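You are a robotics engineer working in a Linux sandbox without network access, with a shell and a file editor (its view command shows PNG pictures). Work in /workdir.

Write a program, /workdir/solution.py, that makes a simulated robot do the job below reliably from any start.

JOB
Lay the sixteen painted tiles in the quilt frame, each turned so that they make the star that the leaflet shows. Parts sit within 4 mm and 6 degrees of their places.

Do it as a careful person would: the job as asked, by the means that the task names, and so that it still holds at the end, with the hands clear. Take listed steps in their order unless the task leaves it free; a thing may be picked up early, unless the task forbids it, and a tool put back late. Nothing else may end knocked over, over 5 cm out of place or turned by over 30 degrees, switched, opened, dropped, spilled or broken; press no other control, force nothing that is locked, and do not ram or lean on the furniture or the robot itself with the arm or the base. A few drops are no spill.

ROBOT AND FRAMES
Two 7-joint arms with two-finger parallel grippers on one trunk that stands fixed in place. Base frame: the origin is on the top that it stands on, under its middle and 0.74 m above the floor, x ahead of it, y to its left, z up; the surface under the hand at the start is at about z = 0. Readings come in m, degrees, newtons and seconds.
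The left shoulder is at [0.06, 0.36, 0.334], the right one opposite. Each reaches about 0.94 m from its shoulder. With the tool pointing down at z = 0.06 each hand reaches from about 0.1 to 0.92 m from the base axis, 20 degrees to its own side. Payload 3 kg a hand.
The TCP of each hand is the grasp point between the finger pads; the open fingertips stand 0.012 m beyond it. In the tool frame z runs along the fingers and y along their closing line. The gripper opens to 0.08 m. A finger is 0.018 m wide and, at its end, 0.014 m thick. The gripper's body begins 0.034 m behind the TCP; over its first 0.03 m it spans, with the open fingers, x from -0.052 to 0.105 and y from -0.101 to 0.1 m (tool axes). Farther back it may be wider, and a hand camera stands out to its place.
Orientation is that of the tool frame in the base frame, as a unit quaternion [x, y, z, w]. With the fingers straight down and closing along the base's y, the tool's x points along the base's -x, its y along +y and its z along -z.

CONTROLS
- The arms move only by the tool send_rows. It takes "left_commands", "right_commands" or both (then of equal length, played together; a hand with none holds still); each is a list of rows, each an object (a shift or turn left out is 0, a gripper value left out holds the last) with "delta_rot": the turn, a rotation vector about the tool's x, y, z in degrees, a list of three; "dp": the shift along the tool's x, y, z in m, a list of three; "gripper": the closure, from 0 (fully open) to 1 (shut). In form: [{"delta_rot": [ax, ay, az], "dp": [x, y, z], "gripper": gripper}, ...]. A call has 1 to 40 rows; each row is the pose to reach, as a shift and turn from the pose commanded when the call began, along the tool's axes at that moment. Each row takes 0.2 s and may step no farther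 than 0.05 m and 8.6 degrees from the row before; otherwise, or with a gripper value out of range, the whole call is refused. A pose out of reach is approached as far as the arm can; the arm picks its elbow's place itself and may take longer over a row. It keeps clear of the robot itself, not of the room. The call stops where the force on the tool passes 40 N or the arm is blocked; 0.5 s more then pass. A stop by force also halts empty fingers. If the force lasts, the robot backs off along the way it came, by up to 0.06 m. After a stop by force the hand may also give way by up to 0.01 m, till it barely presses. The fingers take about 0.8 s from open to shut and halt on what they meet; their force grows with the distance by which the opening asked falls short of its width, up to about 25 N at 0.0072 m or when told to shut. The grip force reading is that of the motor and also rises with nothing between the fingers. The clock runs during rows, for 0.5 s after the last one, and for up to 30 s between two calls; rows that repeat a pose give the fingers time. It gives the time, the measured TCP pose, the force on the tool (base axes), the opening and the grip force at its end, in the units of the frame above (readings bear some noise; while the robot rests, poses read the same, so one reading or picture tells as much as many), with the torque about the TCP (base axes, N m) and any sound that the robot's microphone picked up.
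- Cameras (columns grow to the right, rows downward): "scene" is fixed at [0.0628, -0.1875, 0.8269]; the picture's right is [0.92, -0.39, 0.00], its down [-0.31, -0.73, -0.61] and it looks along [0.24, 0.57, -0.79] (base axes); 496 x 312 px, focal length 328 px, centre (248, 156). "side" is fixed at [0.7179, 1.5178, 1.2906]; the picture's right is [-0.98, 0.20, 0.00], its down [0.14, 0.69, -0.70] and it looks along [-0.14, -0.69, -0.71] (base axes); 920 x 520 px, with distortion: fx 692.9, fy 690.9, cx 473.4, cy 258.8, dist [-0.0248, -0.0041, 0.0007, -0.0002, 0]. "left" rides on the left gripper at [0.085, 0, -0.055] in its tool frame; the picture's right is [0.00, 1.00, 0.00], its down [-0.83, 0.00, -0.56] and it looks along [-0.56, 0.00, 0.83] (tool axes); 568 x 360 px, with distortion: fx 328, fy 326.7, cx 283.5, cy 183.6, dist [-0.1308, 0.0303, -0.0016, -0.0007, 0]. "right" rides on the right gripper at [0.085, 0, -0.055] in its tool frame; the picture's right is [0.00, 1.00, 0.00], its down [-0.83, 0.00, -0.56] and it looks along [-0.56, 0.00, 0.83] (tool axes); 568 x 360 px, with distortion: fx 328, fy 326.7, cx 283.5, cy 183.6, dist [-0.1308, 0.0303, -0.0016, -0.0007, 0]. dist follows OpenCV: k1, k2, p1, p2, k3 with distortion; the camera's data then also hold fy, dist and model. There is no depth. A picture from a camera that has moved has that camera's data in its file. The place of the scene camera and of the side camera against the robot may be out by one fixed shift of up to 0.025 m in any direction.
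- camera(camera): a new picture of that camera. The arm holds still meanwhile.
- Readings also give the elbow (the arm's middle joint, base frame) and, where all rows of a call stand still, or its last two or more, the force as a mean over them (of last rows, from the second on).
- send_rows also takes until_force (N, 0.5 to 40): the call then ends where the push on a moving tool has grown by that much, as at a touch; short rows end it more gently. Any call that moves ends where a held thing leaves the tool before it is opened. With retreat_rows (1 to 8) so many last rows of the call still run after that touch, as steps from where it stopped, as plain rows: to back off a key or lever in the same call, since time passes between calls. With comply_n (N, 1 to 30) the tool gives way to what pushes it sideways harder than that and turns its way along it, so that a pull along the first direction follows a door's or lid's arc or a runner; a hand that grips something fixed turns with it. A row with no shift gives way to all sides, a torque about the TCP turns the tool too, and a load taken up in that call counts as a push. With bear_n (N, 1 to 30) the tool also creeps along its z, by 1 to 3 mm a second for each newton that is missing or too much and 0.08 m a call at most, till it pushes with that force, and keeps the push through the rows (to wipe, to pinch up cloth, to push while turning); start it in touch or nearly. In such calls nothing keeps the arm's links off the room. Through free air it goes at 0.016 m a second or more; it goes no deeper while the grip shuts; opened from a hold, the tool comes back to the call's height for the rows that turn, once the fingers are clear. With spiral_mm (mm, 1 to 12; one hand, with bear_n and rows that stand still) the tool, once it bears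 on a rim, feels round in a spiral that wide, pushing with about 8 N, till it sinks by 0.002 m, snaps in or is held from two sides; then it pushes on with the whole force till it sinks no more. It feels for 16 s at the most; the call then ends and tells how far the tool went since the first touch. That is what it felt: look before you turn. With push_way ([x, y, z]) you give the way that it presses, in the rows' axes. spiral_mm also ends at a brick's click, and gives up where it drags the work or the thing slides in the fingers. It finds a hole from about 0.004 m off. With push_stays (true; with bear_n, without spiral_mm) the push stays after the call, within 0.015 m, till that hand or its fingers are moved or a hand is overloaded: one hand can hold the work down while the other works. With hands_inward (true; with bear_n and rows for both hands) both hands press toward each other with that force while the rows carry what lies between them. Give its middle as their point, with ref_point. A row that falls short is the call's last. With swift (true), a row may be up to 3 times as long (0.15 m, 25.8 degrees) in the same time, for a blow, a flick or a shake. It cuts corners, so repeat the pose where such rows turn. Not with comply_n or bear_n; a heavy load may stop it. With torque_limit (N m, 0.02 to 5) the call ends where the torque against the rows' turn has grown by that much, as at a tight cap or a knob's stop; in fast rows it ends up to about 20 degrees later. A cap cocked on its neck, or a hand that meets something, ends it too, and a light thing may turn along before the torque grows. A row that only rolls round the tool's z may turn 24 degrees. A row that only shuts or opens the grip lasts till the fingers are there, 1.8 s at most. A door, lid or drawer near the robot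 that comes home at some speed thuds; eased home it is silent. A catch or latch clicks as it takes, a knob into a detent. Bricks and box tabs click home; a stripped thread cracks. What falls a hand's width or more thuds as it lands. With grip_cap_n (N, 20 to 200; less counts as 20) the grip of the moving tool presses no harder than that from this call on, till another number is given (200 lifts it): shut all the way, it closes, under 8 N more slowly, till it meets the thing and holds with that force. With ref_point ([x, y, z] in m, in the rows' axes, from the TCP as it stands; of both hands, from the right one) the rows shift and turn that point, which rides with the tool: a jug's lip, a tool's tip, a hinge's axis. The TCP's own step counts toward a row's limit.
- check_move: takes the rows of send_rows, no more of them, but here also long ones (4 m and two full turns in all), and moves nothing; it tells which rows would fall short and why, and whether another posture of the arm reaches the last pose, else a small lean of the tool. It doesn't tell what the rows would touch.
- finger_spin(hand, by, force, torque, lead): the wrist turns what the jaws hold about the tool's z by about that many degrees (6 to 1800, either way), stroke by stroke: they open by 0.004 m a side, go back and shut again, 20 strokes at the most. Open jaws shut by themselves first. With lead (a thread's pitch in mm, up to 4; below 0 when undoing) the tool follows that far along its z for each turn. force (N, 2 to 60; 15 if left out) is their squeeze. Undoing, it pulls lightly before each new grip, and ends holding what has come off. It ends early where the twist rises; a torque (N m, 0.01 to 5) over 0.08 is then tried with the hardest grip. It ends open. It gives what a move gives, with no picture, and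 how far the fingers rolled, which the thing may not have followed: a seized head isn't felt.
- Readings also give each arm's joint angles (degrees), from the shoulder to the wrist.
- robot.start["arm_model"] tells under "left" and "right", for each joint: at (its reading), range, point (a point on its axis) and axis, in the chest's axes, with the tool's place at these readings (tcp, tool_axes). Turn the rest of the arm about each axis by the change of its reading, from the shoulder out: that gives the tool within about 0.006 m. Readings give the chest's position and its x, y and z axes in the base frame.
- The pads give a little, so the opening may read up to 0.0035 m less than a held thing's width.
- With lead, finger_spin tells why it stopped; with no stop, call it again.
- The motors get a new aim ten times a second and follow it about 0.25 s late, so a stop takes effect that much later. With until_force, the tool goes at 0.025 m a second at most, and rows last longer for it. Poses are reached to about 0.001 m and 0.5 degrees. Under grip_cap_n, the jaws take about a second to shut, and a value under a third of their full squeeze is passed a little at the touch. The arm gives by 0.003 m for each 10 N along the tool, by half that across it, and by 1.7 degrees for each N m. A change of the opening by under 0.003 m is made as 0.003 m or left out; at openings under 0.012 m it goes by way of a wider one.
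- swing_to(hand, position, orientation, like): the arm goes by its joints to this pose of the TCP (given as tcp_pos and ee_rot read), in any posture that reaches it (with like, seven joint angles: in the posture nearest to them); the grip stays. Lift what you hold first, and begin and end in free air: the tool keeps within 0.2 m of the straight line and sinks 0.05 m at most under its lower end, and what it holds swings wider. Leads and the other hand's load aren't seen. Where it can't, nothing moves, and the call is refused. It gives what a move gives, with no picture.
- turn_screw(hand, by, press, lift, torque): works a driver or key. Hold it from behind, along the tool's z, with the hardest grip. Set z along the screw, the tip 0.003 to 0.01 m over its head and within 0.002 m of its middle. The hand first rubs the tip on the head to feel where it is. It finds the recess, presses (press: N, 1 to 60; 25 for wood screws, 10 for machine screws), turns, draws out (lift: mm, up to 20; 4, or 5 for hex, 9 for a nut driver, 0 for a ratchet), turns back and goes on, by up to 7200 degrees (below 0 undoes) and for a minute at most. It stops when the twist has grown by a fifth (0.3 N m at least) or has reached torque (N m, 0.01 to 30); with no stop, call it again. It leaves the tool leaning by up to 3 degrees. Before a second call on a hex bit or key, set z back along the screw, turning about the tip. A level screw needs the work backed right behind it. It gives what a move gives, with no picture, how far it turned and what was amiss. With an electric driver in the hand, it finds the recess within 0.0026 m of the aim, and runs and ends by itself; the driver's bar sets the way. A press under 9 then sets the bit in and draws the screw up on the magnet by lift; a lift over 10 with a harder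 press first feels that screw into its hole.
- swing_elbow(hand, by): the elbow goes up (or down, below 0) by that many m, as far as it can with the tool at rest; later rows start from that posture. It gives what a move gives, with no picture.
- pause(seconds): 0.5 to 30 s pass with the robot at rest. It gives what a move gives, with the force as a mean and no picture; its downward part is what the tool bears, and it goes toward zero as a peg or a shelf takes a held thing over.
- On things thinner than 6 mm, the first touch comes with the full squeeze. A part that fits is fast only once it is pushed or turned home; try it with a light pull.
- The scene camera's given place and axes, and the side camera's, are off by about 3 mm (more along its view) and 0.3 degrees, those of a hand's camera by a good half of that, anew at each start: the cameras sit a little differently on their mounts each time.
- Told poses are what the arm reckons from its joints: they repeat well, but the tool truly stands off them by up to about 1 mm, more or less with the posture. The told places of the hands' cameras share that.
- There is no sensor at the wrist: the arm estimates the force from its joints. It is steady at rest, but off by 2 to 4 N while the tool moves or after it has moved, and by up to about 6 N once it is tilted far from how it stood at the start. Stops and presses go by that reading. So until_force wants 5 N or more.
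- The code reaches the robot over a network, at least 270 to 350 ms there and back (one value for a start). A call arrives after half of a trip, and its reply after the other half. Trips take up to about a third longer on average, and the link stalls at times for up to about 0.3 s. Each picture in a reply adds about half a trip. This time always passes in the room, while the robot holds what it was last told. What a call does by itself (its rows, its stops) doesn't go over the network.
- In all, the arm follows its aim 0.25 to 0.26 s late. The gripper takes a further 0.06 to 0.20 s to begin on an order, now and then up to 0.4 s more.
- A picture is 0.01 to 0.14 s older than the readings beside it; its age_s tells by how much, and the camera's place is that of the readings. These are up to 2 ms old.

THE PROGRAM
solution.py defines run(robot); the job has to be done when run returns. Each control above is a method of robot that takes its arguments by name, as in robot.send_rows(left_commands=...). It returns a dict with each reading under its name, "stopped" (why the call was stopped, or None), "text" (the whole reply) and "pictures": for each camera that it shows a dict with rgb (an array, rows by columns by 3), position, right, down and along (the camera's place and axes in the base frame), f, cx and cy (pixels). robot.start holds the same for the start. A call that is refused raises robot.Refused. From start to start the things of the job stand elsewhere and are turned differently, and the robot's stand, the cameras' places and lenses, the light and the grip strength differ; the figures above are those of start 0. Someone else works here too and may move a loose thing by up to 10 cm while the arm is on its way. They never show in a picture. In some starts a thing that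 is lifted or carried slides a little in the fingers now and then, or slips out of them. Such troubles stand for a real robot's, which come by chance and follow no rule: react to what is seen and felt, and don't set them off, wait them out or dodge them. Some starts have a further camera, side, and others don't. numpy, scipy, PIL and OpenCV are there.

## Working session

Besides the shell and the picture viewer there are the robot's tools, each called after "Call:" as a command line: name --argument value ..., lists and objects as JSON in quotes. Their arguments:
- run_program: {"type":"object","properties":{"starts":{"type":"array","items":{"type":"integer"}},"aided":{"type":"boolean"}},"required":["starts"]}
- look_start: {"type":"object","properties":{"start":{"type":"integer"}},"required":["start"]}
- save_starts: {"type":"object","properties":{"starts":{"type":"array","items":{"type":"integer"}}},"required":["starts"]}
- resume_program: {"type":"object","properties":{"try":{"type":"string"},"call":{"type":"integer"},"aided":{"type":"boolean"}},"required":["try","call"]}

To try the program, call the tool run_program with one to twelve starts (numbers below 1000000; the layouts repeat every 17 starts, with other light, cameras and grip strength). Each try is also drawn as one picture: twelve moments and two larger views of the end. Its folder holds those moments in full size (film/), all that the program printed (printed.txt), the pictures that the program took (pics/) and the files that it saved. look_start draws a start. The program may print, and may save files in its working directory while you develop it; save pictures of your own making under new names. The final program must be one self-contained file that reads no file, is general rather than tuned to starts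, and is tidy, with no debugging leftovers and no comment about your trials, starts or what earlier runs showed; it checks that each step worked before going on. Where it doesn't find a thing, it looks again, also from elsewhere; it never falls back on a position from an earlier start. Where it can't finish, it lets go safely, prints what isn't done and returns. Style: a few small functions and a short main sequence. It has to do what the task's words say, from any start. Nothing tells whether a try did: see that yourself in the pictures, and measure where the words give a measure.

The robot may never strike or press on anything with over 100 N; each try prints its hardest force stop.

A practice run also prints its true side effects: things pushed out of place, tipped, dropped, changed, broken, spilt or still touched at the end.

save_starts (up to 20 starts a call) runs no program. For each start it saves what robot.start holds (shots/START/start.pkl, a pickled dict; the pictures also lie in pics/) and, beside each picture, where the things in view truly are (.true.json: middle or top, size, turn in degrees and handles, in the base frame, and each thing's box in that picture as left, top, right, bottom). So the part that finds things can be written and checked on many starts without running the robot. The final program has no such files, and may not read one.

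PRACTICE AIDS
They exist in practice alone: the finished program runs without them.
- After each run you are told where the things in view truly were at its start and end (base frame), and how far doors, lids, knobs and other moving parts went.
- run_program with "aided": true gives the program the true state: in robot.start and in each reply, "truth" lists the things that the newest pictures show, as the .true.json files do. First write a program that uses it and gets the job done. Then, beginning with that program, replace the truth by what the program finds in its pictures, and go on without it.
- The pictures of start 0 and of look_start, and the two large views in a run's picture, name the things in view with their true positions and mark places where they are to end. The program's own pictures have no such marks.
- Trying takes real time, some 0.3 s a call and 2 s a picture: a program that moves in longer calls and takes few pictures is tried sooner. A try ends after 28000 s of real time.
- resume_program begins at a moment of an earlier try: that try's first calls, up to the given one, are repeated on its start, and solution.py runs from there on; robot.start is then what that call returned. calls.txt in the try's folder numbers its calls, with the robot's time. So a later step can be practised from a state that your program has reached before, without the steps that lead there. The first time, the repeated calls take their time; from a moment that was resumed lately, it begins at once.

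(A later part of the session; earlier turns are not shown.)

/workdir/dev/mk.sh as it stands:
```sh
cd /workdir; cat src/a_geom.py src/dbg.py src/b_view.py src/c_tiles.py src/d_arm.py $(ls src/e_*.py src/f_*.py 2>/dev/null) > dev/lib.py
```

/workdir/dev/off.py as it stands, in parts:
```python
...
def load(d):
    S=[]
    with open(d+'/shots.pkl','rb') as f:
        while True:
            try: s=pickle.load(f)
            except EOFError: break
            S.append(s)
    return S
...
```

```bash
cd /workdir; cat src/e_bench.py src/f_job.py
```

```text
# ---------------------------------------------------------------- what stands on the table

BODY = np.vstack([grid(np.linspace(-0.036, 0.036, 4), np.linspace(-0.106, 0.106, 9), [0.03, 0.11]),
                  grid([0.056], [-0.05, -0.017, 0.017, 0.05], [0.03, 0.11]),
                  grid([-0.11, -0.085, -0.06], [-0.03, 0, 0.03], [0.03, 0.09]),
                  grid([-0.06, 0.06], [-0.06, 0.06], [0.16, 0.22, 0.28])])


def outside_box(points, at, half, depth):
    """How far points are outside a square box that hangs below a pose."""
    local = apply(np.linalg.inv(at), points)
    return (np.abs(local + [0, 0, depth / 2]) - [half, half, depth / 2]).max(-1)


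class Bench:
    """What was last seen of the frame, the leaflet and the tiles."""

    def __init__(self, frame, leaflet, feet):
        self.frame, self.middle, self.leaflet, self.feet = frame, frame, leaflet, feet
        self.loose, self.laid = [], {}

    def place(self, index):
        """The pose that a tile of the star is to have."""
        row, column = divmod(index, 4)
        return self.frame @ pose((1.5 - row) * PITCH, (1.5 - column) * PITCH, LAID - RIM, STAR[index][1] * 90 * DEG)

    def ways_round(self, index):
        """All poses in which a tile looks as it should in its place."""
        return [self.place(index) @ pose(yaw=k * 90 * DEG) for k in range(4 if STAR[index][0] == "teal" else 1)]

    def miss(self, index, at):
        """How far and by what angle a tile is off a place."""
        turns = [abs(values_of(relative(way, at))[3]) for way in self.ways_round(index)]
        return apart(at, self.place(index)), min(turns)

    def on_frame(self, tile):
        return np.abs(relative(self.frame, tile.at)[:2, 3]).max() < RIM_OUT + 0.012

    def note(self, view):
        """Bring the loose tiles up to date with a picture, and give those that it shows."""
        hidden = np.zeros(view.open.shape, bool)
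        panels = [apply(self.leaflet, on_sheet(corner + grid([0, 0.055], [0, 0.052])))
                  for corner in grid(np.arange(-0.22, 0.2, 0.055), np.arange(0, 0.3, 0.052))]
        for body in panels + [corners(tile.at)[::2] for tile in self.laid.values()]:
            if ((body - view.camera[:3, 3]) @ view.camera[:3, 2]).min() > 0.02:
                hidden |= view.cover(body, 2)
        shown = []
        for new in find_tiles(view, hidden, self.frame):
            old = min((t for t in self.loose if t.colour == new.colour), key=lambda t: apart(t.at, new.at), default=None)
            if any(np.linalg.norm((t.at - new.at)[:3, 3]) < 0.014 for t in self.laid.values()):
                continue
            if old is None or apart(old.at, new.at) > 0.035:
                self.loose.append(old := new)
            elif new.doubt < 1.4 * old.doubt or apart(old.at, new.at) > old.doubt + new.doubt:
                old.at, old.doubt = new.at, new.doubt
            shown.append(old)
        for tile in [t for t in self.loose if t not in shown and view.pixel_size(t.at) < 0.0013]:
            covered, in_sight = view.read(view.project(corners(tile.at, 0.004)), hidden)
            if in_sight.all() and (self.on_frame(tile) or not covered.any()):
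                self.loose.remove(tile)
        log('  note', len(shown), 'shown', len(self.loose), 'loose', len(self.laid), 'laid')  # DEBUG
        return shown

    def room(self, hands, width, but=None):
        """The least gap between the hand, in one or many poses, and anything else."""
        points = apply(np.asarray(hands), np.vstack([BODY, *fingers(width)])).reshape(-1, 3)
        low = np.vstack([points[points[:, 2] < 0.07], [0, 0, 1]])
        x, y, z = apply(np.linalg.inv(self.leaflet), points).T
        ridge = SHEET_LONG * np.cos(SHEET_SLOPE)
        over_sheet = z * np.cos(SHEET_SLOPE) + (np.abs(x - ridge) - ridge) * np.sin(SHEET_SLOPE)
        within_rim = RIM_IN - np.abs(apply(np.linalg.inv(self.frame), low)[:, :2]).max(1)
        gaps = [low[:, 2], np.maximum(over_sheet, np.abs(y) - SHEET_HALF) - 0.012,
                np.maximum(outside_box(low, self.frame, RIM_OUT, RIM), within_rim)]
        gaps += [outside_box(low, t.at, SIDE / 2, 0.05) for t in self.loose + list(self.laid.values()) if t is not but]
        gaps += [np.linalg.norm(points[:, :2] - foot[:2, 3], axis=1) - 0.07 for foot in self.feet]
        return min(gap.min() for gap in gaps)


def height(at, z):
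    return pose(z=z - at[2, 3]) @ at


def in_range(arm, hands):
    """A quick guess whether the arm's length and its wrist allow these poses."""
    wrists = apply(np.asarray(hands), np.array([[0, 0, 0.2]]))[:, 0, :2]
    out = np.linalg.norm(wrists - arm.foot[:2, 3], axis=1)
    return 0.21 < out.min() and out.max() < 0.83 and max(abs(arm.twist(at)) for at in hands) < 155 * DEG


def route(arm, bench, goal, then=()):
    """Stops on a clear way that the arm can go to a pose (and on from there), or None."""
    if not in_range(arm, [goal, *then]):
        return None
    here, direct = arm.at, arm.path([goal])
    halfway, top = direct[(len(direct) - 1) // 2], max(here[2, 3], goal[2, 3])
    ways = [[], [height(here, top), height(goal, top)]]
    ways += [[pose(far * np.cos(way), far * np.sin(way)) @ height(halfway, top)]
             for far in (0.07, 0.14) for way in np.arange(8) * 45 * DEG]
    ways += [[height(here, max(z, top)), height(goal, max(z, top))] for z in (0.15, 0.24, HIGH)]
    need = min(0.004, bench.room([here, goal], arm.width) - 0.001)
    clear = (way + [goal] for way in ways if bench.room(path := arm.path(way + [goal], 0.02), arm.width) > need
             and in_range(arm, path[len(path) // 5:]))
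    return next((way for way in islice(clear, 3) if arm.reaches(way + list(then))), None)


def travel(arm, bench, goals, step=0.04):
    """Go to the first of some poses that is clear and in reach."""
    for goal in goals:
        way = bench.room(goal, arm.width) > 0 and route(arm, bench, goal)
        if way:
            if not arm.go(*way, step=step):
                raise Trouble(f"the {arm.name} arm was stopped: {arm.reply['stopped']}")
            return goal
    raise Trouble(f"the {arm.name} arm has no way to go")


# ---------------------------------------------------------------- looking round

def find_bench(left, right):
    """Raise both hands over everything and look for the frame and the leaflet."""
    for arm in (left, right):
        arm.go(height(arm.at, HIGH))
    right.go(resting_pose(right))
    for bearing, lean in product((-5, 25, -35, 55), (0, 20, -15)):
        lookout = left.foot @ pose(yaw=bearing * DEG)
        left.go(lookout @ pose(0.33, 0, HIGH, lean=lean * DEG))
        frame = find_frame(left.look(), lookout @ pose(0.48), 0.26)
        for turn in (0, 90, -90) if frame is not None else ():
            facing = frame @ pose(yaw=turn * DEG)
            ahead = pose(yaw=-45 * DEG)
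            facing = facing @ pose(yaw=-round(values_of(relative(ahead, frame))[3] / (90 * DEG)) * 90 * DEG)
            left.go(height(facing, HIGH) @ pose(lean=-12 * DEG))
            leaflet = find_leaflet(left.look(), facing)
            if leaflet is not None:
                return Bench(facing, leaflet, [left.foot, right.foot, pose()])
    raise Trouble("the frame or the leaflet was not found")


def resting_pose(arm):
    return arm.foot @ pose(yaw=(75 if arm.name == "left" else 20) * DEG) @ pose(0.38, 0, HIGH)


def views_from(arm, bench, lookouts):
    """Pictures from those of some poses that the arm can get to."""
    for lookout in lookouts:
        try:
            travel(arm, bench, [lookout])
        except Trouble:
            continue
        yield arm.look()


def calibrate(arm, bench):
    """Find how the camera truly sits on the hand by looking at the frame from several sides."""
    if arm.name == "left":
        plan = [(-90, -0.02, 0.17, 0), (-90, 0.03, 0.09, 0), (90, 0.03, 0.09, 0), (90, -0.02, 0.17, 0),
                (0, 0.02, 0.13, 22), (0, 0.03, 0.08, 0), (0, -0.04, 0.16, 0)]
    else:
        plan = [(90, -0.13, 0.2, 0), (55, -0.11, 0.14, 0), (120, -0.1, 0.14, 0), (90, -0.2, 0.12, -10)]
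    lookouts = [bench.frame @ pose(yaw=yaw * DEG) @ pose(x, 0, z, lean=lean * DEG) for yaw, x, z, lean in plan]
    for _ in range(2):
        views = list(views_from(arm, bench, lookouts))
        frame = find_frame(views[-1], bench.frame, 0.12) if len(views) > 1 else None
        fit = None if frame is None else fit_mount(views, frame)
        if fit is not None:
            (arm.mount_error, bench.frame), arm.calibrated = fit, True
            return
    raise Trouble(f"the {arm.name} camera's pictures of the frame do not agree")


def survey(arm, bench, wide=False):
    """Look all round the frame until sixteen tiles are known; wide, also from farther out."""
    lookouts = [bench.middle @ pose(0, 0, 0.25, yaw * DEG) for yaw in (-140, -90, 75, 105)]
    lookouts += [arm.foot @ pose(yaw=bearing * DEG) @ pose(out, 0, 0.3, yaw * DEG) for bearing, out, yaw in
                 [(50, 0.4, -150), (10, 0.42, -180), (-40, 0.4, -130), (-55, 0.42, 0), (-10, 0.4, -30),
                  (10, 0.55, 0), (35, 0.5, 0), (65, 0.35, 0)]]
    arm.grip(0.08)
    for view in views_from(arm, bench, lookouts[::-1] if wide else lookouts):
        bench.note(view)
        known = [t.colour for t in bench.loose + list(bench.laid.values()) if t.doubt < 0.02]
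        if not wide and sorted(known) == sorted(colour for colour, _ in STAR):
            break
    for t in bench.loose: log('   ', t.colour, fmt(t.at), round(t.doubt, 4))  # DEBUG


def inspect(arm, bench):
    """Look at the frame: where it is, which places are rightly filled and what else lies about."""
    for back, up in [(0.04, 0.16), (0.06, 0.28), (0.04, 0.16), (0.02, 0.2), (0.04, 0.17)]:
        travel(arm, bench, [bench.frame @ pose(yaw=yaw * DEG) @ pose(-back, 0, up) for yaw in (0, -90, 90)])
        view = arm.look()
        frame = find_frame(view, bench.frame, 0.14)
        if frame is not None:
            moved, bench.frame = apart(frame, bench.frame), frame
            log(' frame', fmt(frame))  # DEBUG
            if moved < 0.015 and up <= 0.2:
                break
    else:
        raise Trouble("the frame is not to be seen")
    bench.laid = {}
    for index, (colour, _) in enumerate(STAR):
        place = bench.place(index)
        free, sure = fit_tile(view, colour, place)
        if sure > SURE:
            flat = fit_tile(view, colour, height(pose(*values_of(free)[:4]), LAID), LOOSE * [1, 1, 0, 1, 0, 0])[0]
            off, turn = bench.miss(index, flat)
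            log('   cell', index, '%.2f' % sure, fmt(relative(bench.frame @ pose(*relative(bench.frame, place)[:3, 3]), flat @ pose(yaw=-STAR[index][1] * 90 * DEG))), 'tilt %.1f dz %.1f' % (tilt_of(free) / DEG, (free[2, 3] - LAID) * 1000))  # DEBUG
            if off < 0.0025 and turn < 3.5 * DEG and tilt_of(free) < 4 * DEG and abs(free[2, 3] - LAID) < 0.005:
                bench.laid[index] = Tile(colour, flat, 0.001)
    bench.loose = [tile for tile in bench.loose if not bench.on_frame(tile)]
    bench.note(view)


# ---------------------------------------------------------------- handling tiles

def laying_poses(arm, bench, index, held):
    """The hand's poses that put a tile, held so, in its place, the easiest first."""
    hands = [way @ np.linalg.inv(held) for way in bench.ways_round(index)]
    return sorted((at for at in hands if in_range(arm, [at]) and tilt_of(at) < 25 * DEG
                   and bench.room(pose(z=0.0095) @ at, AJAR) > 0.001), key=lambda at: abs(arm.twist(at)))


def grips(arm, bench, tile, index):
    """Clear ways to take a tile as (cost, hand's pose, opening), the best first.

    To be laid, it is taken by its very top, so that the fingers stay above its neighbours."""
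    found, others = [], copy(bench)
    others.loose = [t for t in bench.loose if t is not tile]
    for quarter, lean, levelled in product(range(4), (0, 12, -12, 22, -22, 32, 40), (0, 0.6)):
        side = tile.at @ pose(yaw=quarter * 90 * DEG)
        roll = -levelled * np.arcsin(side[2, 1])
        slant = pose(roll=roll) @ pose(lean=lean * DEG) @ pose(z=TIP)
        hand = side @ pose(z=-SHALLOW) @ slant
        if levelled and abs(roll) < 4 * DEG or not in_range(arm, [hand]):
            continue
        direct = index is not None and arm.name == "left" and not lean and not levelled and \
            laying_poses(arm, others, index, relative(hand, tile.at))
        depths = [SHALLOW] if direct else [min(DEEP, max(SHALLOW, tile.at[2, 3] - MAT - 0.002)), SHALLOW]
        for depth, opening in product(depths, (OPEN, AJAR + 0.002)):
            hand = side @ pose(z=-depth) @ slant
            gap = others.room([hand @ pose(z=up) for up in (0, 0.01, 0.03, 0.05)], opening)
            if gap > 0.0005:
                twist = max(abs(arm.twist(at)) for at in [hand] + (direct or [])[:1]) / (100 * DEG)
                cost = twist ** 4 + 3 * (not direct) + abs(lean) / 8 + 5 * levelled + (opening < OPEN) + (gap < 0.003)
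                found.append((cost, hand, opening))
                break
    return sorted(found, key=lambda grip: grip[0])


def hover(hand):
    return pose(z=0.02) @ hand @ pose(z=0.035)


def plan_grip(arm, bench, tile, index):
    """The best grip on a tile that the arm can get to, as (way, hand's pose, opening), or None."""
    for _, hand, opening in grips(arm, bench, tile, index)[:14]:
        way = route(arm, bench, hover(hand), [hand @ pose(z=0.015), hand])
        if way:
            return way, hand, opening
    return None


def take(arm, bench, tile, index):
    """Look closely at a tile, pick it up and give its pose in the hand."""
    for _ in range(4):
        plan = plan_grip(arm, bench, tile, index)
        if plan is None:
            raise OutOfReach(f"the {arm.name} hand cannot get at a {tile.colour} tile")
        way, hand, opening = plan
        step = relative(arm.at, hover(hand))
        if _ and tile.doubt < 0.005 and np.linalg.norm(step[:3, 3]) < 0.015 and np.trace(step) > 3.96:
            break
        arm.grip(OPEN)
        if not arm.go(*way):
            raise Trouble("the arm was stopped on its way to a tile")
        if tile not in bench.note(arm.look()):
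            bench.loose = [t for t in bench.loose if t is not tile]
            for view in views_from(arm, bench, [pose(z=0.14) @ arm.at @ pose(-0.03)]):
                bench.note(view)
            raise Trouble(f"a {tile.colour} tile is no longer where it was")
        log(' tile', tile.colour, fmt(tile.at), round(tile.doubt, 4))  # DEBUG
    else:
        raise Trouble("a tile could not be made out")
    arm.grip(opening)
    arm.go(hand @ pose(z=0.015))
    arm.go(hand, until_force=TOUCH)
    if np.linalg.norm((arm.at - hand)[:3, 3]) > 0.003:
        arm.go(arm.at @ pose(z=0.015), hover(hand))
        raise Trouble("the fingers met something beside a tile")
    arm.grip(0)
    if abs(arm.width - SIDE) > 0.004:
        arm.grip(min(0.08, max(OPEN, arm.width + 0.008)))
        arm.go(hand @ pose(z=0.015), hover(hand))
        raise Trouble("the fingers did not close on a tile's sides")
    held = relative(arm.at, tile.at)
    bench.loose.remove(tile)
    if not arm.go(pose(z=0.005) @ hand @ pose(z=0.008), height(hand, max(CARRY, hand[2, 3] + 0.025)), step=0.02):
        raise Trouble("a tile did not come up")
    return held


def in_hand(view, colour, held):
    """The pose in the hand of the tile that the fingers hold."""
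    middle = pose(0, 0, -0.006)
    turn = pose(yaw=round(values_of(held)[3] / (90 * DEG)) * 90 * DEG)
    score = tile_score(view, colour, view.hand)
    seeds = grid(np.linspace(-0.02, 0.02, 17), [0], np.linspace(-0.006, 0.008, 7), [0], [0], np.arange(-50, 51, 5) * DEG)
    shift = best_pose(lambda at: score(view.hand @ middle @ at @ turn), seeds, [0.001, 0.001, 0.001, 0, 2 * DEG, 3 * DEG], 4)[0]
    at, sure = max((fit_tile(view, colour, view.hand @ guess) for guess in (held, middle @ shift @ turn)),
                   key=lambda fit: fit[1])
    log(' held', fmt(relative(view.hand, at)), 'was', fmt(held), '%.2f' % sure)  # DEBUG
    if sure < SURE:
        raise Trouble("the tile does not sit in the fingers as it should")
    return relative(view.hand, at)


def lay(arm, bench, index, held):
    """Lower the held tile a little off its neighbours, slide it into line, sink it and let go."""
    colour = STAR[index][0]
    travel(arm, bench, [height(at, CARRY) for at in laying_poses(arm, bench, index, held)], 0.03)
    for rise in (CARRY, THICK + 0.006):
        view = arm.look()
        held = in_hand(view, colour, held)
        if rise == CARRY:
            view.open &= ~view.cover(corners(view.hand @ held), 4)
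            frame, support = fit_frame(view, bench.frame, (0.003, 0.001))
            log(' frame low', fmt(relative(bench.frame, frame)), support)  # DEBUG
        hands = laying_poses(arm, bench, index, held)
        if not hands:
            raise Trouble("the tile has slid in the fingers")
        hand = max(hands, key=lambda at: np.trace(relative(arm.at, at)))
        aside = pose(*bench.frame[:3, :3] @ [-0.002, -0.002, 0]) @ hand
        if not arm.go(pose(z=THICK + 0.006) @ aside, step=0.015):
            raise Trouble("the arm was stopped over the frame")
    low = next(z for z in np.arange(0.0005, 0.01, 0.0005) if bench.room(pose(z=z) @ hand, AJAR) > 0.0008)
    level = max(low, RIM - FLOOR + 0.002 if index % 4 == 3 or index >= 12 else 0.005)
    arm.go(pose(z=level) @ aside, pose(z=level) @ hand, step=0.003, until_force=TOUCH)
    arm.go(pose(z=low) @ hand, step=0.003, until_force=TOUCH)
    if arm.at[2, 3] - hand[2, 3] > low + 0.0025:
        arm.go(height(arm.at, CARRY), step=0.015)
        raise Trouble("the tile met something on its way down")
    log(' release', index, 'low %.1f' % (low * 1000), fmt(relative(bench.place(index), arm.at @ held)))  # DEBUG
    arm.grip(AJAR)
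    arm.go(height(arm.at, CARRY), step=0.02)


def set_down(arm, bench, colour, held):
    """Put the held tile on a free part of the mat where the left hand can take it well."""
    def merit(spot):
        space = min([apart(spot, t.at) for t in bench.loose] + [apart(spot, bench.frame) - 0.09, 0.085])
        return space - 0.05 * apart(spot, arm.at) - (space < 0.06)
    spots = [height(bench.middle @ pose(x, side * y), MAT + THICK) for x, y, side in
             grid(np.arange(-0.06, 0.07, 0.02), np.arange(0.16, 0.31, 0.02), [-1, 1])]
    spots = sorted((spot for spot in spots if 0.3 < apart(spot, bench.feet[0]) < 0.7), key=merit, reverse=True)
    yaw = values_of(arm.at @ held)[3]
    for spot, turn in product(spots, (0, 45, -45, 90, -90, 135, -135, 180)):
        at = pose(*spot[:3, 3], yaw + turn * DEG)
        hand = at @ np.linalg.inv(held)
        way = merit(spot) > -0.5 and bench.room(hand, OPEN) > 0.003 and route(arm, bench, height(hand, CARRY), [hand])
        if way:
            if not arm.go(*way, pose(z=0.012) @ hand, step=0.03):
                raise Trouble("the arm was stopped as it carried a tile")
            arm.go(hand, until_force=TOUCH)
            arm.grip(OPEN)
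            arm.go(arm.at @ pose(z=0.015), hover(hand))
            bench.loose.append(Tile(colour, at, 0.01))
            return
    raise Trouble("there is no free place for the tile")


def bring(arm, bench, tile, index):
    """Take a tile to its place, or, where this grip will not do for that, to a better spot."""
    held = take(arm, bench, tile, index)
    try:
        if arm.name == "left" and index is not None and laying_poses(arm, bench, index, held):
            return lay(arm, bench, index, held)
        held = in_hand(arm.look(), tile.colour, held)
    finally:
        if arm.holds:
            set_down(arm, bench, tile.colour, held)


def hand_across(left, right, bench, tile):
    """Let the right arm fetch a tile that lies too near the left arm's foot."""
    travel(left, bench, [resting_pose(left)])
    try:
        if not right.calibrated:
            calibrate(right, bench)
        bring(right, bench, tile, None)
    finally:
        travel(right, bench, [resting_pose(right)])


def fill(left, right, bench, index):
    """Do the next thing towards filling a place."""
    colour = STAR[index][0]
    tiles = [t for t in bench.loose if bench.on_frame(t)] or [t for t in bench.loose if t.colour == colour]
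    if not tiles:
        return survey(left, bench)
    tile = min(tiles, key=lambda t: 4 * t.failures + 5 * apart(t.at, bench.frame) + 50 * t.doubt
               + 20 * max(0, 0.3 - apart(t.at, left.foot)) + min([grip[0] for grip in grips(left, bench, t, index)] + [12]))
    tile.failures += 1
    log('PLACE', index, tile.colour, fmt(tile.at))  # DEBUG
    try:
        bring(left, bench, tile, index if tile.colour == colour else None)
    except OutOfReach:
        hand_across(left, right, bench, tile)


def run(robot):
    left, right = Arm(robot, "left"), Arm(robot, "right")
    bench = find_bench(left, right)
    left.grip(0); travel(left, bench, [height(bench.frame, 0.045)]); left.go(height(bench.frame, 0.025), step=0.001, until_force=5); left.grip(0.08)  # DEBUG
    calibrate(left, bench)
    survey(left, bench)
    for _ in range(30):
        try:
            inspect(left, bench)
            missing = [index for index in range(len(STAR)) if index not in bench.laid]
            if not missing:
                break
            fill(left, right, bench, missing[0])
        except Trouble as trouble:
            log('TROUBLE', trouble)  # DEBUG
            print(f"Trying again: {trouble}.")
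    travel(left, bench, [resting_pose(left)])
    print(f"{len(bench.laid)} of {len(STAR)} tiles are laid.")
```

```bash
cd /workdir; cat dev/off.py dev/show.py; cat tmp/t.py; ls runs runs/006*; grep -v '^  go\|^  grip' runs/006_start0/log.txt | cut -c1-200 | head -150
```

```text
import sys,os,glob; sys.path.insert(0,'/workdir/dev')
import lib
from lib import *
lib.log=print
class A: pass
def load(d):
    S=[]
    with open(d+'/shots.pkl','rb') as f:
        while True:
            try: s=pickle.load(f)
            except EOFError: break
            S.append(s)
    return S
def view(s,err=None):
    a=A(); a.mount=s['mount']; a.mount_error=s['mount_error'] if err is None else err; a.width=s['width']
    return View({**s['pic'],'rgb':cv2.imdecode(s['pic']['rgb'],-1)},a)
def draw(v,things=(),scale=1,gamma=.7,txt=''):
    im=np.uint8(255*(v.picture['rgb'][...,::-1]/255.)**gamma); im=cv2.resize(im,None,fx=scale,fy=scale,interpolation=cv2.INTER_CUBIC)
    for at,h,c in things:
        q=(v.project(apply(at,np.array([[h,-h,0],[h,h,0],[-h,h,0],[-h,-h,0],[h,-h,0]]+([[-h,h,0]] if h<.05 else []))))+.5)*scale-.5
        cv2.polylines(im,[np.int32(q*16)],False,c,1,cv2.LINE_AA,4)
    im=im[::-1,::-1].copy(); cv2.putText(im,txt,(4,im.shape[0]-6),0,.6,(0,255,0),2)
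    return im
def sheet(I,n,f='/workdir/tmp/a.png'):
    I=list(I)+[I[0]*0]*(-len(I)%n); cv2.imwrite(f,np.vstack([np.hstack(I[k:k+n]) for k in range(0,len(I),n)]))
def versus(colour,at,truth):
    c=apply(at,np.array([[0,0,-.008]]))[0]
    i=min([i for i in range(16) if STAR[i][0]==colour],key=lambda i:np.linalg.norm(c-truth[i]['centre'])); t=truth[i]
    return i,(c-t['centre'])*1000,wrap(np.arctan2(at[1,0],at[0,0])/DEG-t['yaw'],90 if colour=='teal' else 360),tilt_of(at)/DEG-t['tilt']
from off import *
d=glob.glob('/workdir/runs/'+sys.argv[1])[0]; S=load(d)
sheet([draw(view(S[int(k)]),txt=k+' '+S[int(k)]['tag']) for k in sys.argv[2:]],min(3,len(sys.argv)-2))
import sys; sys.path.insert(0,'dev')
from off import *
lib.log=lambda *a:0
bad=[];n=0
for d in sorted(glob.glob('runs/005*')):
    S=load(d); V=[view(s) for s in S[:11]]
    frame=find_frame(V[0],pose(.5,.36,0,-45*DEG),.25); leaf=find_leaflet(V[1],frame)
    err,frame=fit_mount(V[6:11],frame)
    VR=[view(s) for s in S if s['name']=='right'][:3]
    errR,fr=fit_mount(VR,frame)
    E={'near':[],'far':[],'right':[]}
    for k,s in enumerate(S):
        v=view(s,err if s['name']=='left' else errR)
        hid=np.zeros(v.open.shape,bool)
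        for a in grid(np.arange(-.22,.2,.055),np.arange(0,.3,.05)):
            P=apply(leaf,on_sheet(a+grid([0,.055],[0,.05])))
            if ((P-v.camera[:3,3])@v.camera[:3,2]).min()>.02: hid|=v.cover(P,2)
        found=set();n+=1
        for t in find_tiles(v,hid,frame):
            j,dp,dy,dt=versus(t.colour,t.at,s['truth'])
            grp='right' if s['name']=='right' else 'near' if v.pixel_size(t.at)<.00055 else 'far'
            if np.abs(dp).max()<30: found.add(j)
            if np.abs(dp).max()>(4 if grp=='near' else 12) or abs(dy)>5 or abs(dt)>6: print('   off',d[-2:],k,j,grp,np.round([*dp,dy,dt,t.sure],2),'%.2f'%(v.pixel_size(t.at)*328)); bad.append((v,t.at,t.at,f'{d[-2:]} {k} {j} {t.colour} {t.sure:.2f}'))
            else: E[grp].append([*dp,dy,dt,t.sure])
        for i,t in enumerate(s['truth']):
            at=pose(*np.add(t['centre'],[0,0,.008]),t['yaw']*DEG)
            if v.read(v.project(corners(at)))[1].all() and v.pixel_size(at)<.002 and i not in found: print('   miss',d[-2:],k,i); bad.append((v,at,None,f'{d[-2:]} {k} {i} miss'))
    for g in E: print('  ',g,len(E[g]),np.round(np.mean(E[g],0),2),np.round(np.std(E[g],0),2),np.round(np.min(E[g],0)[-1],2))
print(n)
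I=[]
for v,at,f,txt in bad[:32]:
    sc=min(4,v.pixel_size(at)/.0004); im=draw(v,[(f,.02,(0,255,0))] if f is not None else [],sc); q=(np.array([568,360])-v.project(at[:3,3]))*sc
    im=cv2.getRectSubPix(im,(200,200),tuple(map(float,q))); cv2.putText(im,txt,(2,14),0,.5,(0,255,0),1); I.append(im)
sheet(I,8)
runs:
002_start0
003_start0
005_start11
005_start12
005_start15
005_start2
005_start3
005_start7
006_start0

runs/006_start0:
calls.txt
film
film.png
log.txt
pics
printed.txt
shots.pkl
solution.py
  look 0 find_bench<run
  look 1 find_bench<run
leaflet 0.88853507383955 (176.3 -37.4 -30.0 | -0.5 0.0 0.0)
  look 2 views_from<calibrate
  look 3 views_from<calibrate
  look 4 views_from<calibrate
  look 5 views_from<calibrate
  look 6 views_from<calibrate
  look 7 views_from<calibrate
  look 8 views_from<calibrate
mount [-0.219  -0.8889 -1.0052  0.2693 -0.1577 -0.3273 -0.2374  0.0051 -0.101   1.3522] 182 [0.2215 0.563 ]
  look 9 views_from<survey
  note 7 shown 7 loose 0 laid
  look 10 views_from<survey
  note 8 shown 9 loose 0 laid
  look 11 views_from<survey
  note 7 shown 15 loose 0 laid
  look 12 views_from<survey
  note 9 shown 16 loose 0 laid
  look 13 views_from<survey
  note 10 shown 16 loose 0 laid
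  look 14 views_from<survey
  note 7 shown 16 loose 0 laid
    red (380.5 503.3 19.1 | -151.6 -11.5 -11.1) 0.0092
    red (226.3 10.8 22.5 | 20.3 -1.1 0.7) 0.0151
    red (97.6 199.9 17.4 | 13.1 -3.2 0.8) 0.0145
    red (179.4 158.2 24.6 | 61.3 -1.7 -0.4) 0.0165
    blue (331.8 240.4 30.5 | -63.0 0.8 0.5) 0.011
    teal (418.8 138.8 22.7 | 30.8 -0.9 0.5) 0.0114
    teal (278.0 375.6 19.6 | 40.3 -0.5 1.6) 0.0106
    blue (338.2 7.4 21.1 | 171.2 10.1 11.5) 0.0147
    teal (144.3 82.7 17.7 | 37.7 -1.2 0.9) 0.0135
    red (583.0 464.9 25.5 | 147.6 -1.1 -0.5) 0.0121
    red (756.5 445.6 22.5 | 148.9 0.3 -1.0) 0.0124
    red (678.1 595.4 17.5 | 172.9 1.0 -2.2) 0.0126
    blue (610.7 534.3 24.7 | 158.3 -0.5 -0.7) 0.0116
    blue (572.8 591.7 23.9 | -100.5 -0.1 -0.6) 0.011
    teal (640.9 379.4 19.0 | 84.8 1.4 -1.1) 0.01
    red (592.8 693.5 18.6 | -25.5 1.0 -0.9) 0.0138
  look 15 inspect<run
 frame (440.0 336.4 30.0 | -44.8 0.0 0.0)
  note 6 shown 16 loose 0 laid
PLACE 0 teal (418.8 138.8 22.7 | 30.8 -0.9 0.5)
  look 16 take<bring
  note 2 shown 16 loose 0 laid
 tile teal (419.1 139.8 23.6 | 30.9 -0.1 -0.1) 0.0035
TROUBLE the fingers did not close on a tile's sides
  look 17 inspect<run
 frame (440.1 336.6 30.0 | -44.8 0.0 0.0)
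  note 6 shown 17 loose 0 laid
PLACE 0 teal (388.8 184.9 23.4 | 33.1 -0.1 -0.5)
  look 18 take<bring
  note 2 shown 17 loose 0 laid
 tile teal (388.4 185.1 23.2 | 32.9 -0.1 -0.1) 0.0035
  look 19 lay<bring
 held (-7.6 -1.4 -8.0 | 89.8 -0.5 -18.6) was (0.3 -0.5 -6.8 | 90.3 -0.1 0.0) 0.52
 frame low (0.2 0.0 0.0 | -0.0 0.0 0.0) [4 4]
  look 20 lay<bring
 held (0.3 -2.7 -9.1 | 90.4 -0.5 8.6) was (-7.6 -1.4 -8.0 | 89.8 -0.5 -18.6) 0.39
 release 0 low 0.5 (-0.5 -2.1 0.8 | 90.0 -0.1 -0.3)
  look 21 inspect<run
 frame (440.1 336.4 30.0 | -44.7 0.0 0.0)
   cell 0 0.91 (-1.9 0.2 0.0 | -0.1 0.0 0.0) tilt 0.5 dz 0.2
  note 5 shown 16 loose 1 laid
PLACE 1 red (582.0 463.2 25.5 | 147.6 -0.1 -0.3)
  look 22 take<bring
  note 3 shown 16 loose 1 laid
 tile red (583.4 463.1 24.8 | 147.7 -0.3 0.4) 0.0035
  look 23 lay<bring
 held (1.7 -0.9 -7.7 | 179.4 0.4 -1.3) was (-0.1 -0.3 -5.9 | 179.7 0.2 0.1) 0.45
 frame low (-0.0 0.9 0.0 | -0.0 0.0 0.0) [ 6 10]
  look 24 lay<bring
 held (2.2 -0.7 -8.2 | 179.9 0.8 -1.3) was (1.7 -0.9 -7.7 | 179.4 0.4 -1.3) 0.41
 release 1 low 0.5 (-0.1 1.0 1.9 | 0.1 -0.1 -0.3)
  look 25 inspect<run
 frame (440.2 336.1 30.0 | -44.7 0.0 0.0)
   cell 0 0.84 (-2.3 0.2 0.0 | 0.2 0.0 0.0) tilt 0.8 dz -0.5
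   cell 1 0.90 (0.4 -1.5 0.0 | -0.1 0.0 0.0) tilt 0.6 dz 0.6
  note 4 shown 15 loose 2 laid
PLACE 2 red (380.5 503.3 19.1 | -151.6 -11.5 -11.1)
  look 26 take<bring
  note 3 shown 16 loose 2 laid
 tile red (385.2 501.1 22.4 | -151.4 -12.4 -13.0) 0.0036
  look 27 take<bring
  note 4 shown 18 loose 2 laid
 tile red (385.8 501.1 21.9 | -152.3 -13.3 -13.0) 0.0034
  look 28 lay<bring
 held (4.4 2.5 -19.4 | 179.3 1.0 -46.6) was (-0.3 -0.3 -6.9 | -180.0 0.1 0.1) 0.25
TROUBLE the tile does not sit in the fingers as it should
  look 29 inspect<run
 frame (440.0 336.8 30.0 | -44.7 0.0 0.0)
   cell 0 0.82 (-2.0 0.2 -0.0 | 0.1 0.0 0.0) tilt 0.4 dz -0.5
   cell 1 0.93 (0.3 -1.5 -0.0 | -0.1 0.0 0.0) tilt 0.2 dz 1.6
  note 5 shown 16 loose 2 laid
PLACE 2 red (329.3 139.2 24.9 | 134.9 0.1 0.1)
  look 30 take<bring
  note 1 shown 16 loose 2 laid
 tile red (329.3 139.2 24.9 | 134.9 0.1 0.1) 0.0088
  look 31 take<bring
  note 0 shown 15 loose 2 laid
  look 32 views_from<take
  note 4 shown 16 loose 2 laid
TROUBLE a red tile is no longer where it was
  look 33 inspect<run
 frame (440.4 337.0 30.0 | -44.6 0.0 0.0)
   cell 0 0.85 (-1.8 0.2 0.0 | -0.0 0.0 0.0) tilt 0.6 dz -0.2
   cell 1 0.92 (0.6 -1.5 0.0 | -0.2 0.0 0.0) tilt 0.5 dz 0.6
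  note 5 shown 16 loose 2 laid
PLACE 2 red (329.6 137.5 23.6 | 135.1 -0.4 -0.0)
  look 34 take<bring
  note 1 shown 16 loose 2 laid
 tile red (329.6 137.5 23.6 | 135.1 -0.4 -0.0) 0.0088
  look 35 take<bring
  note 1 shown 16 loose 2 laid
 tile red (329.6 137.5 23.6 | 135.1 -0.4 -0.0) 0.0088
  look 36 take<bring
  note 1 shown 16 loose 2 laid
 tile red (329.6 137.5 23.6 | 135.1 -0.4 -0.0) 0.0088
  look 37 take<bring
  note 0 shown 15 loose 2 laid
  look 38 views_from<take
  note 4 shown 16 loose 2 laid
TROUBLE a red tile is no longer where it was
  look 39 inspect<run
 frame (440.3 336.5 30.0 | -44.7 0.0 0.0)
   cell 0 0.85 (-2.3 0.2 0.0 | 0.1 0.0 0.0) tilt 0.7 dz -0.3
   cell 1 0.91 (0.2 -1.5 0.0 | -0.0 0.0 0.0) tilt 0.3 dz 0.6
  note 5 shown 16 loose 2 laid
PLACE 2 red (329.5 139.0 24.8 | 134.9 0.2 0.1)
  look 40 take<bring
  note 0 shown 15 loose 2 laid
  look 41 views_from<take
  note 4 shown 16 loose 2 laid
TROUBLE a red tile is no longer where it was
  look 42 inspect<run
 frame (440.3 336.8 30.0 | -44.7 0.0 0.0)
   cell 0 0.84 (-2.2 0.2 0.0 | -0.0 0.0 0.0) tilt 0.9 dz -0.8
   cell 1 0.92 (0.4 -1.4 0.0 | -0.0 0.0 0.0) tilt 0.4 dz 0.9
  note 5 shown 16 loose 2 laid
PLACE 2 red (329.4 137.4 23.3 | 135.1 -0.5 0.0)
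  look 43 take<bring
  note 0 shown 15 loose 2 laid
  look 44 views_from<take
  note 4 shown 16 loose 2 laid
TROUBLE a red tile is no longer where it was
  look 45 inspect<run
 frame (440.2 336.8 30.0 | -44.7 0.0 0.0)
   cell 0 0.83 (-2.0 0.3 0.0 | -0.0 0.0 0.0) tilt 0.9 dz -0.5
   cell 1 0.91 (0.5 -1.6 0.0 | -0.1 0.0 0.0) tilt 0.2 dz 1.6
  note 5 shown 16 loose 2 laid
```

```bash
cd /workdir; sh dev/mk.sh; python3 dev/show.py '006*' 19 20 23 24 28 64
```

```text
(no output)
```

View /workdir/tmp/a.png

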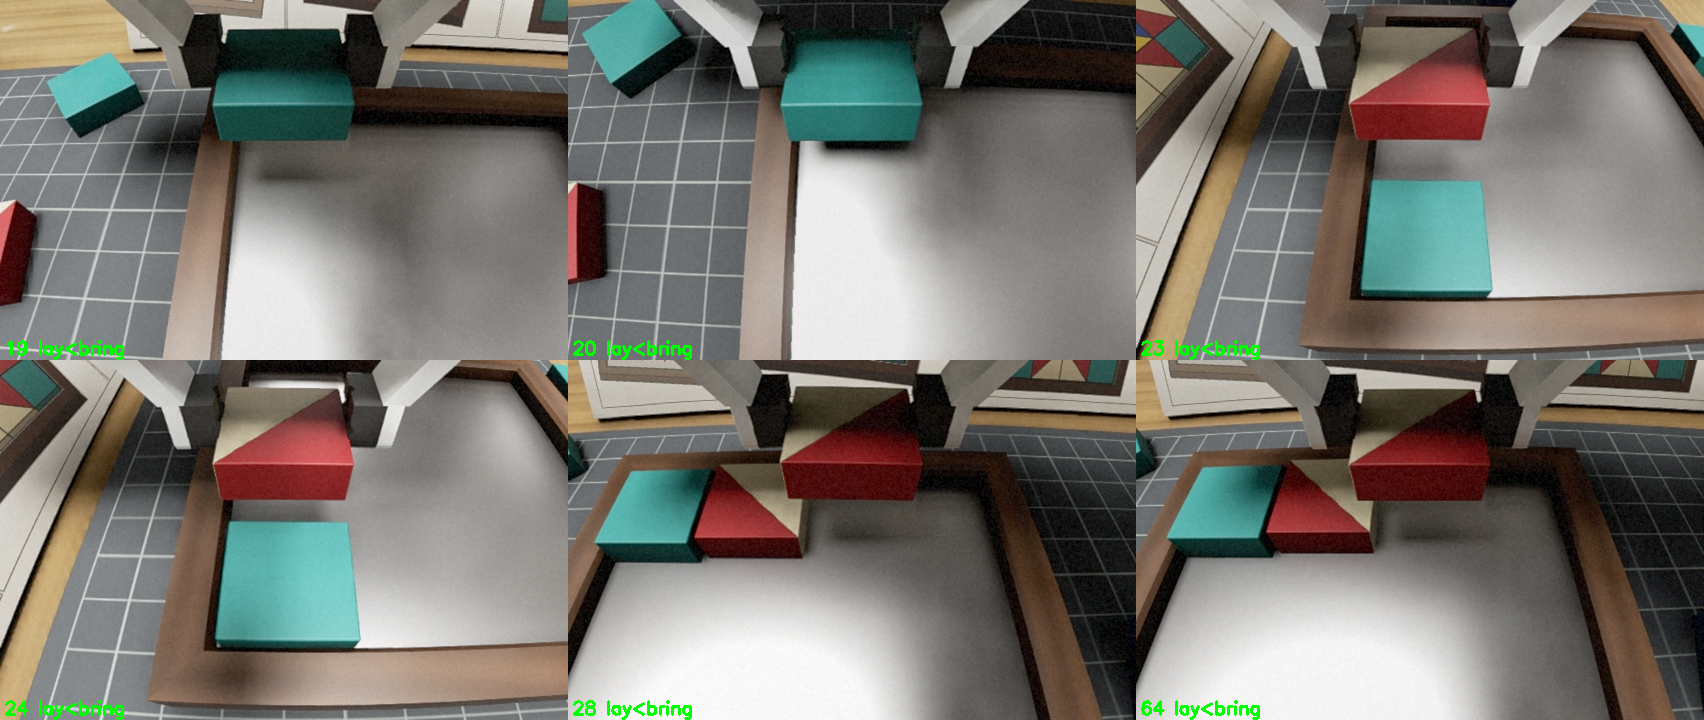

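```bash
cd /workdir; grep -v '^  go\|^  grip' runs/006_start0/log.txt | cut -c1-330 | grep -n -B14 -A3 'right hand cannot'; grep -c 'fall short' runs/006_start0/log.txt; grep 'fall short' runs/006_start0/log.txt | cut -c1-400 | head -20; python3 - <<'E'
import pickle
s=pickle.load(open('shots/0/start.pkl','rb'))
import pprint; pprint.pprint(s['arm_model'],width=200)
E
```

```text
391-  look 106 lay<bring
392- held (-3.6 0.2 -10.6 | -173.8 18.5 -39.2) was (0.5 0.6 -6.6 | -179.8 0.1 0.3) 0.30
393-TROUBLE the tile does not sit in the fingers as it should
394-  look 107 inspect<run
395- frame (440.2 337.7 30.0 | -44.7 0.0 0.0)
396-   cell 0 0.82 (-2.7 0.0 0.0 | -0.1 0.0 0.0) tilt 0.7 dz -1.6
397-   cell 1 0.92 (-0.1 -1.6 0.0 | -0.1 0.0 0.0) tilt 0.5 dz 1.0
398-  note 6 shown 16 loose 1 laid
399-PLACE 0 teal (527.0 338.9 33.0 | 45.3 -0.3 -1.3)
400-  look 108 views_from<calibrate
401-  look 109 views_from<calibrate
402-  look 110 views_from<calibrate
403-  look 111 views_from<calibrate
404-mount [-0.238   0.1386  0.0386  0.3887 -0.86    1.032  -0.1052  0.0681  0.1388 -1.4633] 137 [0.1257 0.2285]
405:TROUBLE the right hand cannot get at a teal tile
406-  look 112 inspect<run
407- frame (440.1 337.6 30.0 | -44.7 0.0 0.0)
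408-   cell 0 0.84 (-2.4 0.1 0.0 | 0.0 0.0 0.0) tilt 0.1 dz -0.5
0
{'left': {'at': [-21.59, -15.74, 1.06, 142.89, 0.29, 53.01, -20.54],
          'axis': [[0.0, 0.0, -1.0], [-0.368, 0.9298, 0.0], [0.2523, 0.0998, -0.9625], [-0.3513, 0.9362, 0.005], [-0.7452, -0.2829, 0.6039], [-0.3542, 0.9352, 0.0011], [0.0029, 0.0, 1.0]],
          'point': [[0.06, 0.36, 0.0], [0.06, 0.36, 0.0], [-0.0197, 0.3284, 0.3042], [0.0547, 0.3562, 0.3266], [0.3876, 0.4821, 0.1604], [0.3876, 0.4821, 0.1604], [0.4696, 0.5132, 0.0532]],
          'range': [[-164.0, 164.0], [-99.0, 99.0], [-164.0, 164.0], [6.0, 174.0], [-164.0, 164.0], [-33.0, 179.0], [-209.0, 119.0]],
          'slides': [False, False, False, False, False, False, False],
          'tcp': [0.4693, 0.5132, -0.0468],
          'tool_axes': [[-1.0, -0.0035, 0.0029], [-0.0035, 1.0, 0.0], [-0.0029, 0.0, -1.0]]},
 'right': {'at': [36.45, 23.44, 3.23, 92.82, -1.48, 63.79, 40.12],
           'axis': [[0.0, 0.0, 1.0], [-0.5941, 0.8044, 0.0], [0.32, 0.2363, 0.9175], [-0.6347, 0.7725, 0.0224], [0.6868, 0.5771, -0.4418], [-0.6436, 0.7653, -0.0008], [0.0004, -0.0007, -1.0]],
           'point': [[0.06, -0.36, 0.0], [0.06, -0.36, 0.0], [0.1611, -0.2853, 0.29], [0.2191, -0.2367, 0.2572], [0.5121, 0.0068, 0.1615], [0.5121, 0.0068, 0.1615], [0.5795, 0.0633, 0.0545]],
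           'range': [[-164.0, 164.0], [-99.0, 99.0], [-164.0, 164.0], [6.0, 174.0], [-164.0, 164.0], [-33.0, 179.0], [-209.0, 119.0]],
           'slides': [False, False, False, False, False, False, False],
           'tcp': [0.5795, 0.0633, -0.0455],
           'tool_axes': [[-1.0, 0.001, -0.0004], [0.001, 1.0, -0.0007], [0.0004, -0.0007, -1.0]]}}
```

```bash
cd /workdir; python3 dev/show.py '006*' 30 31 26 27 25 15
```

```text
(no output)
```

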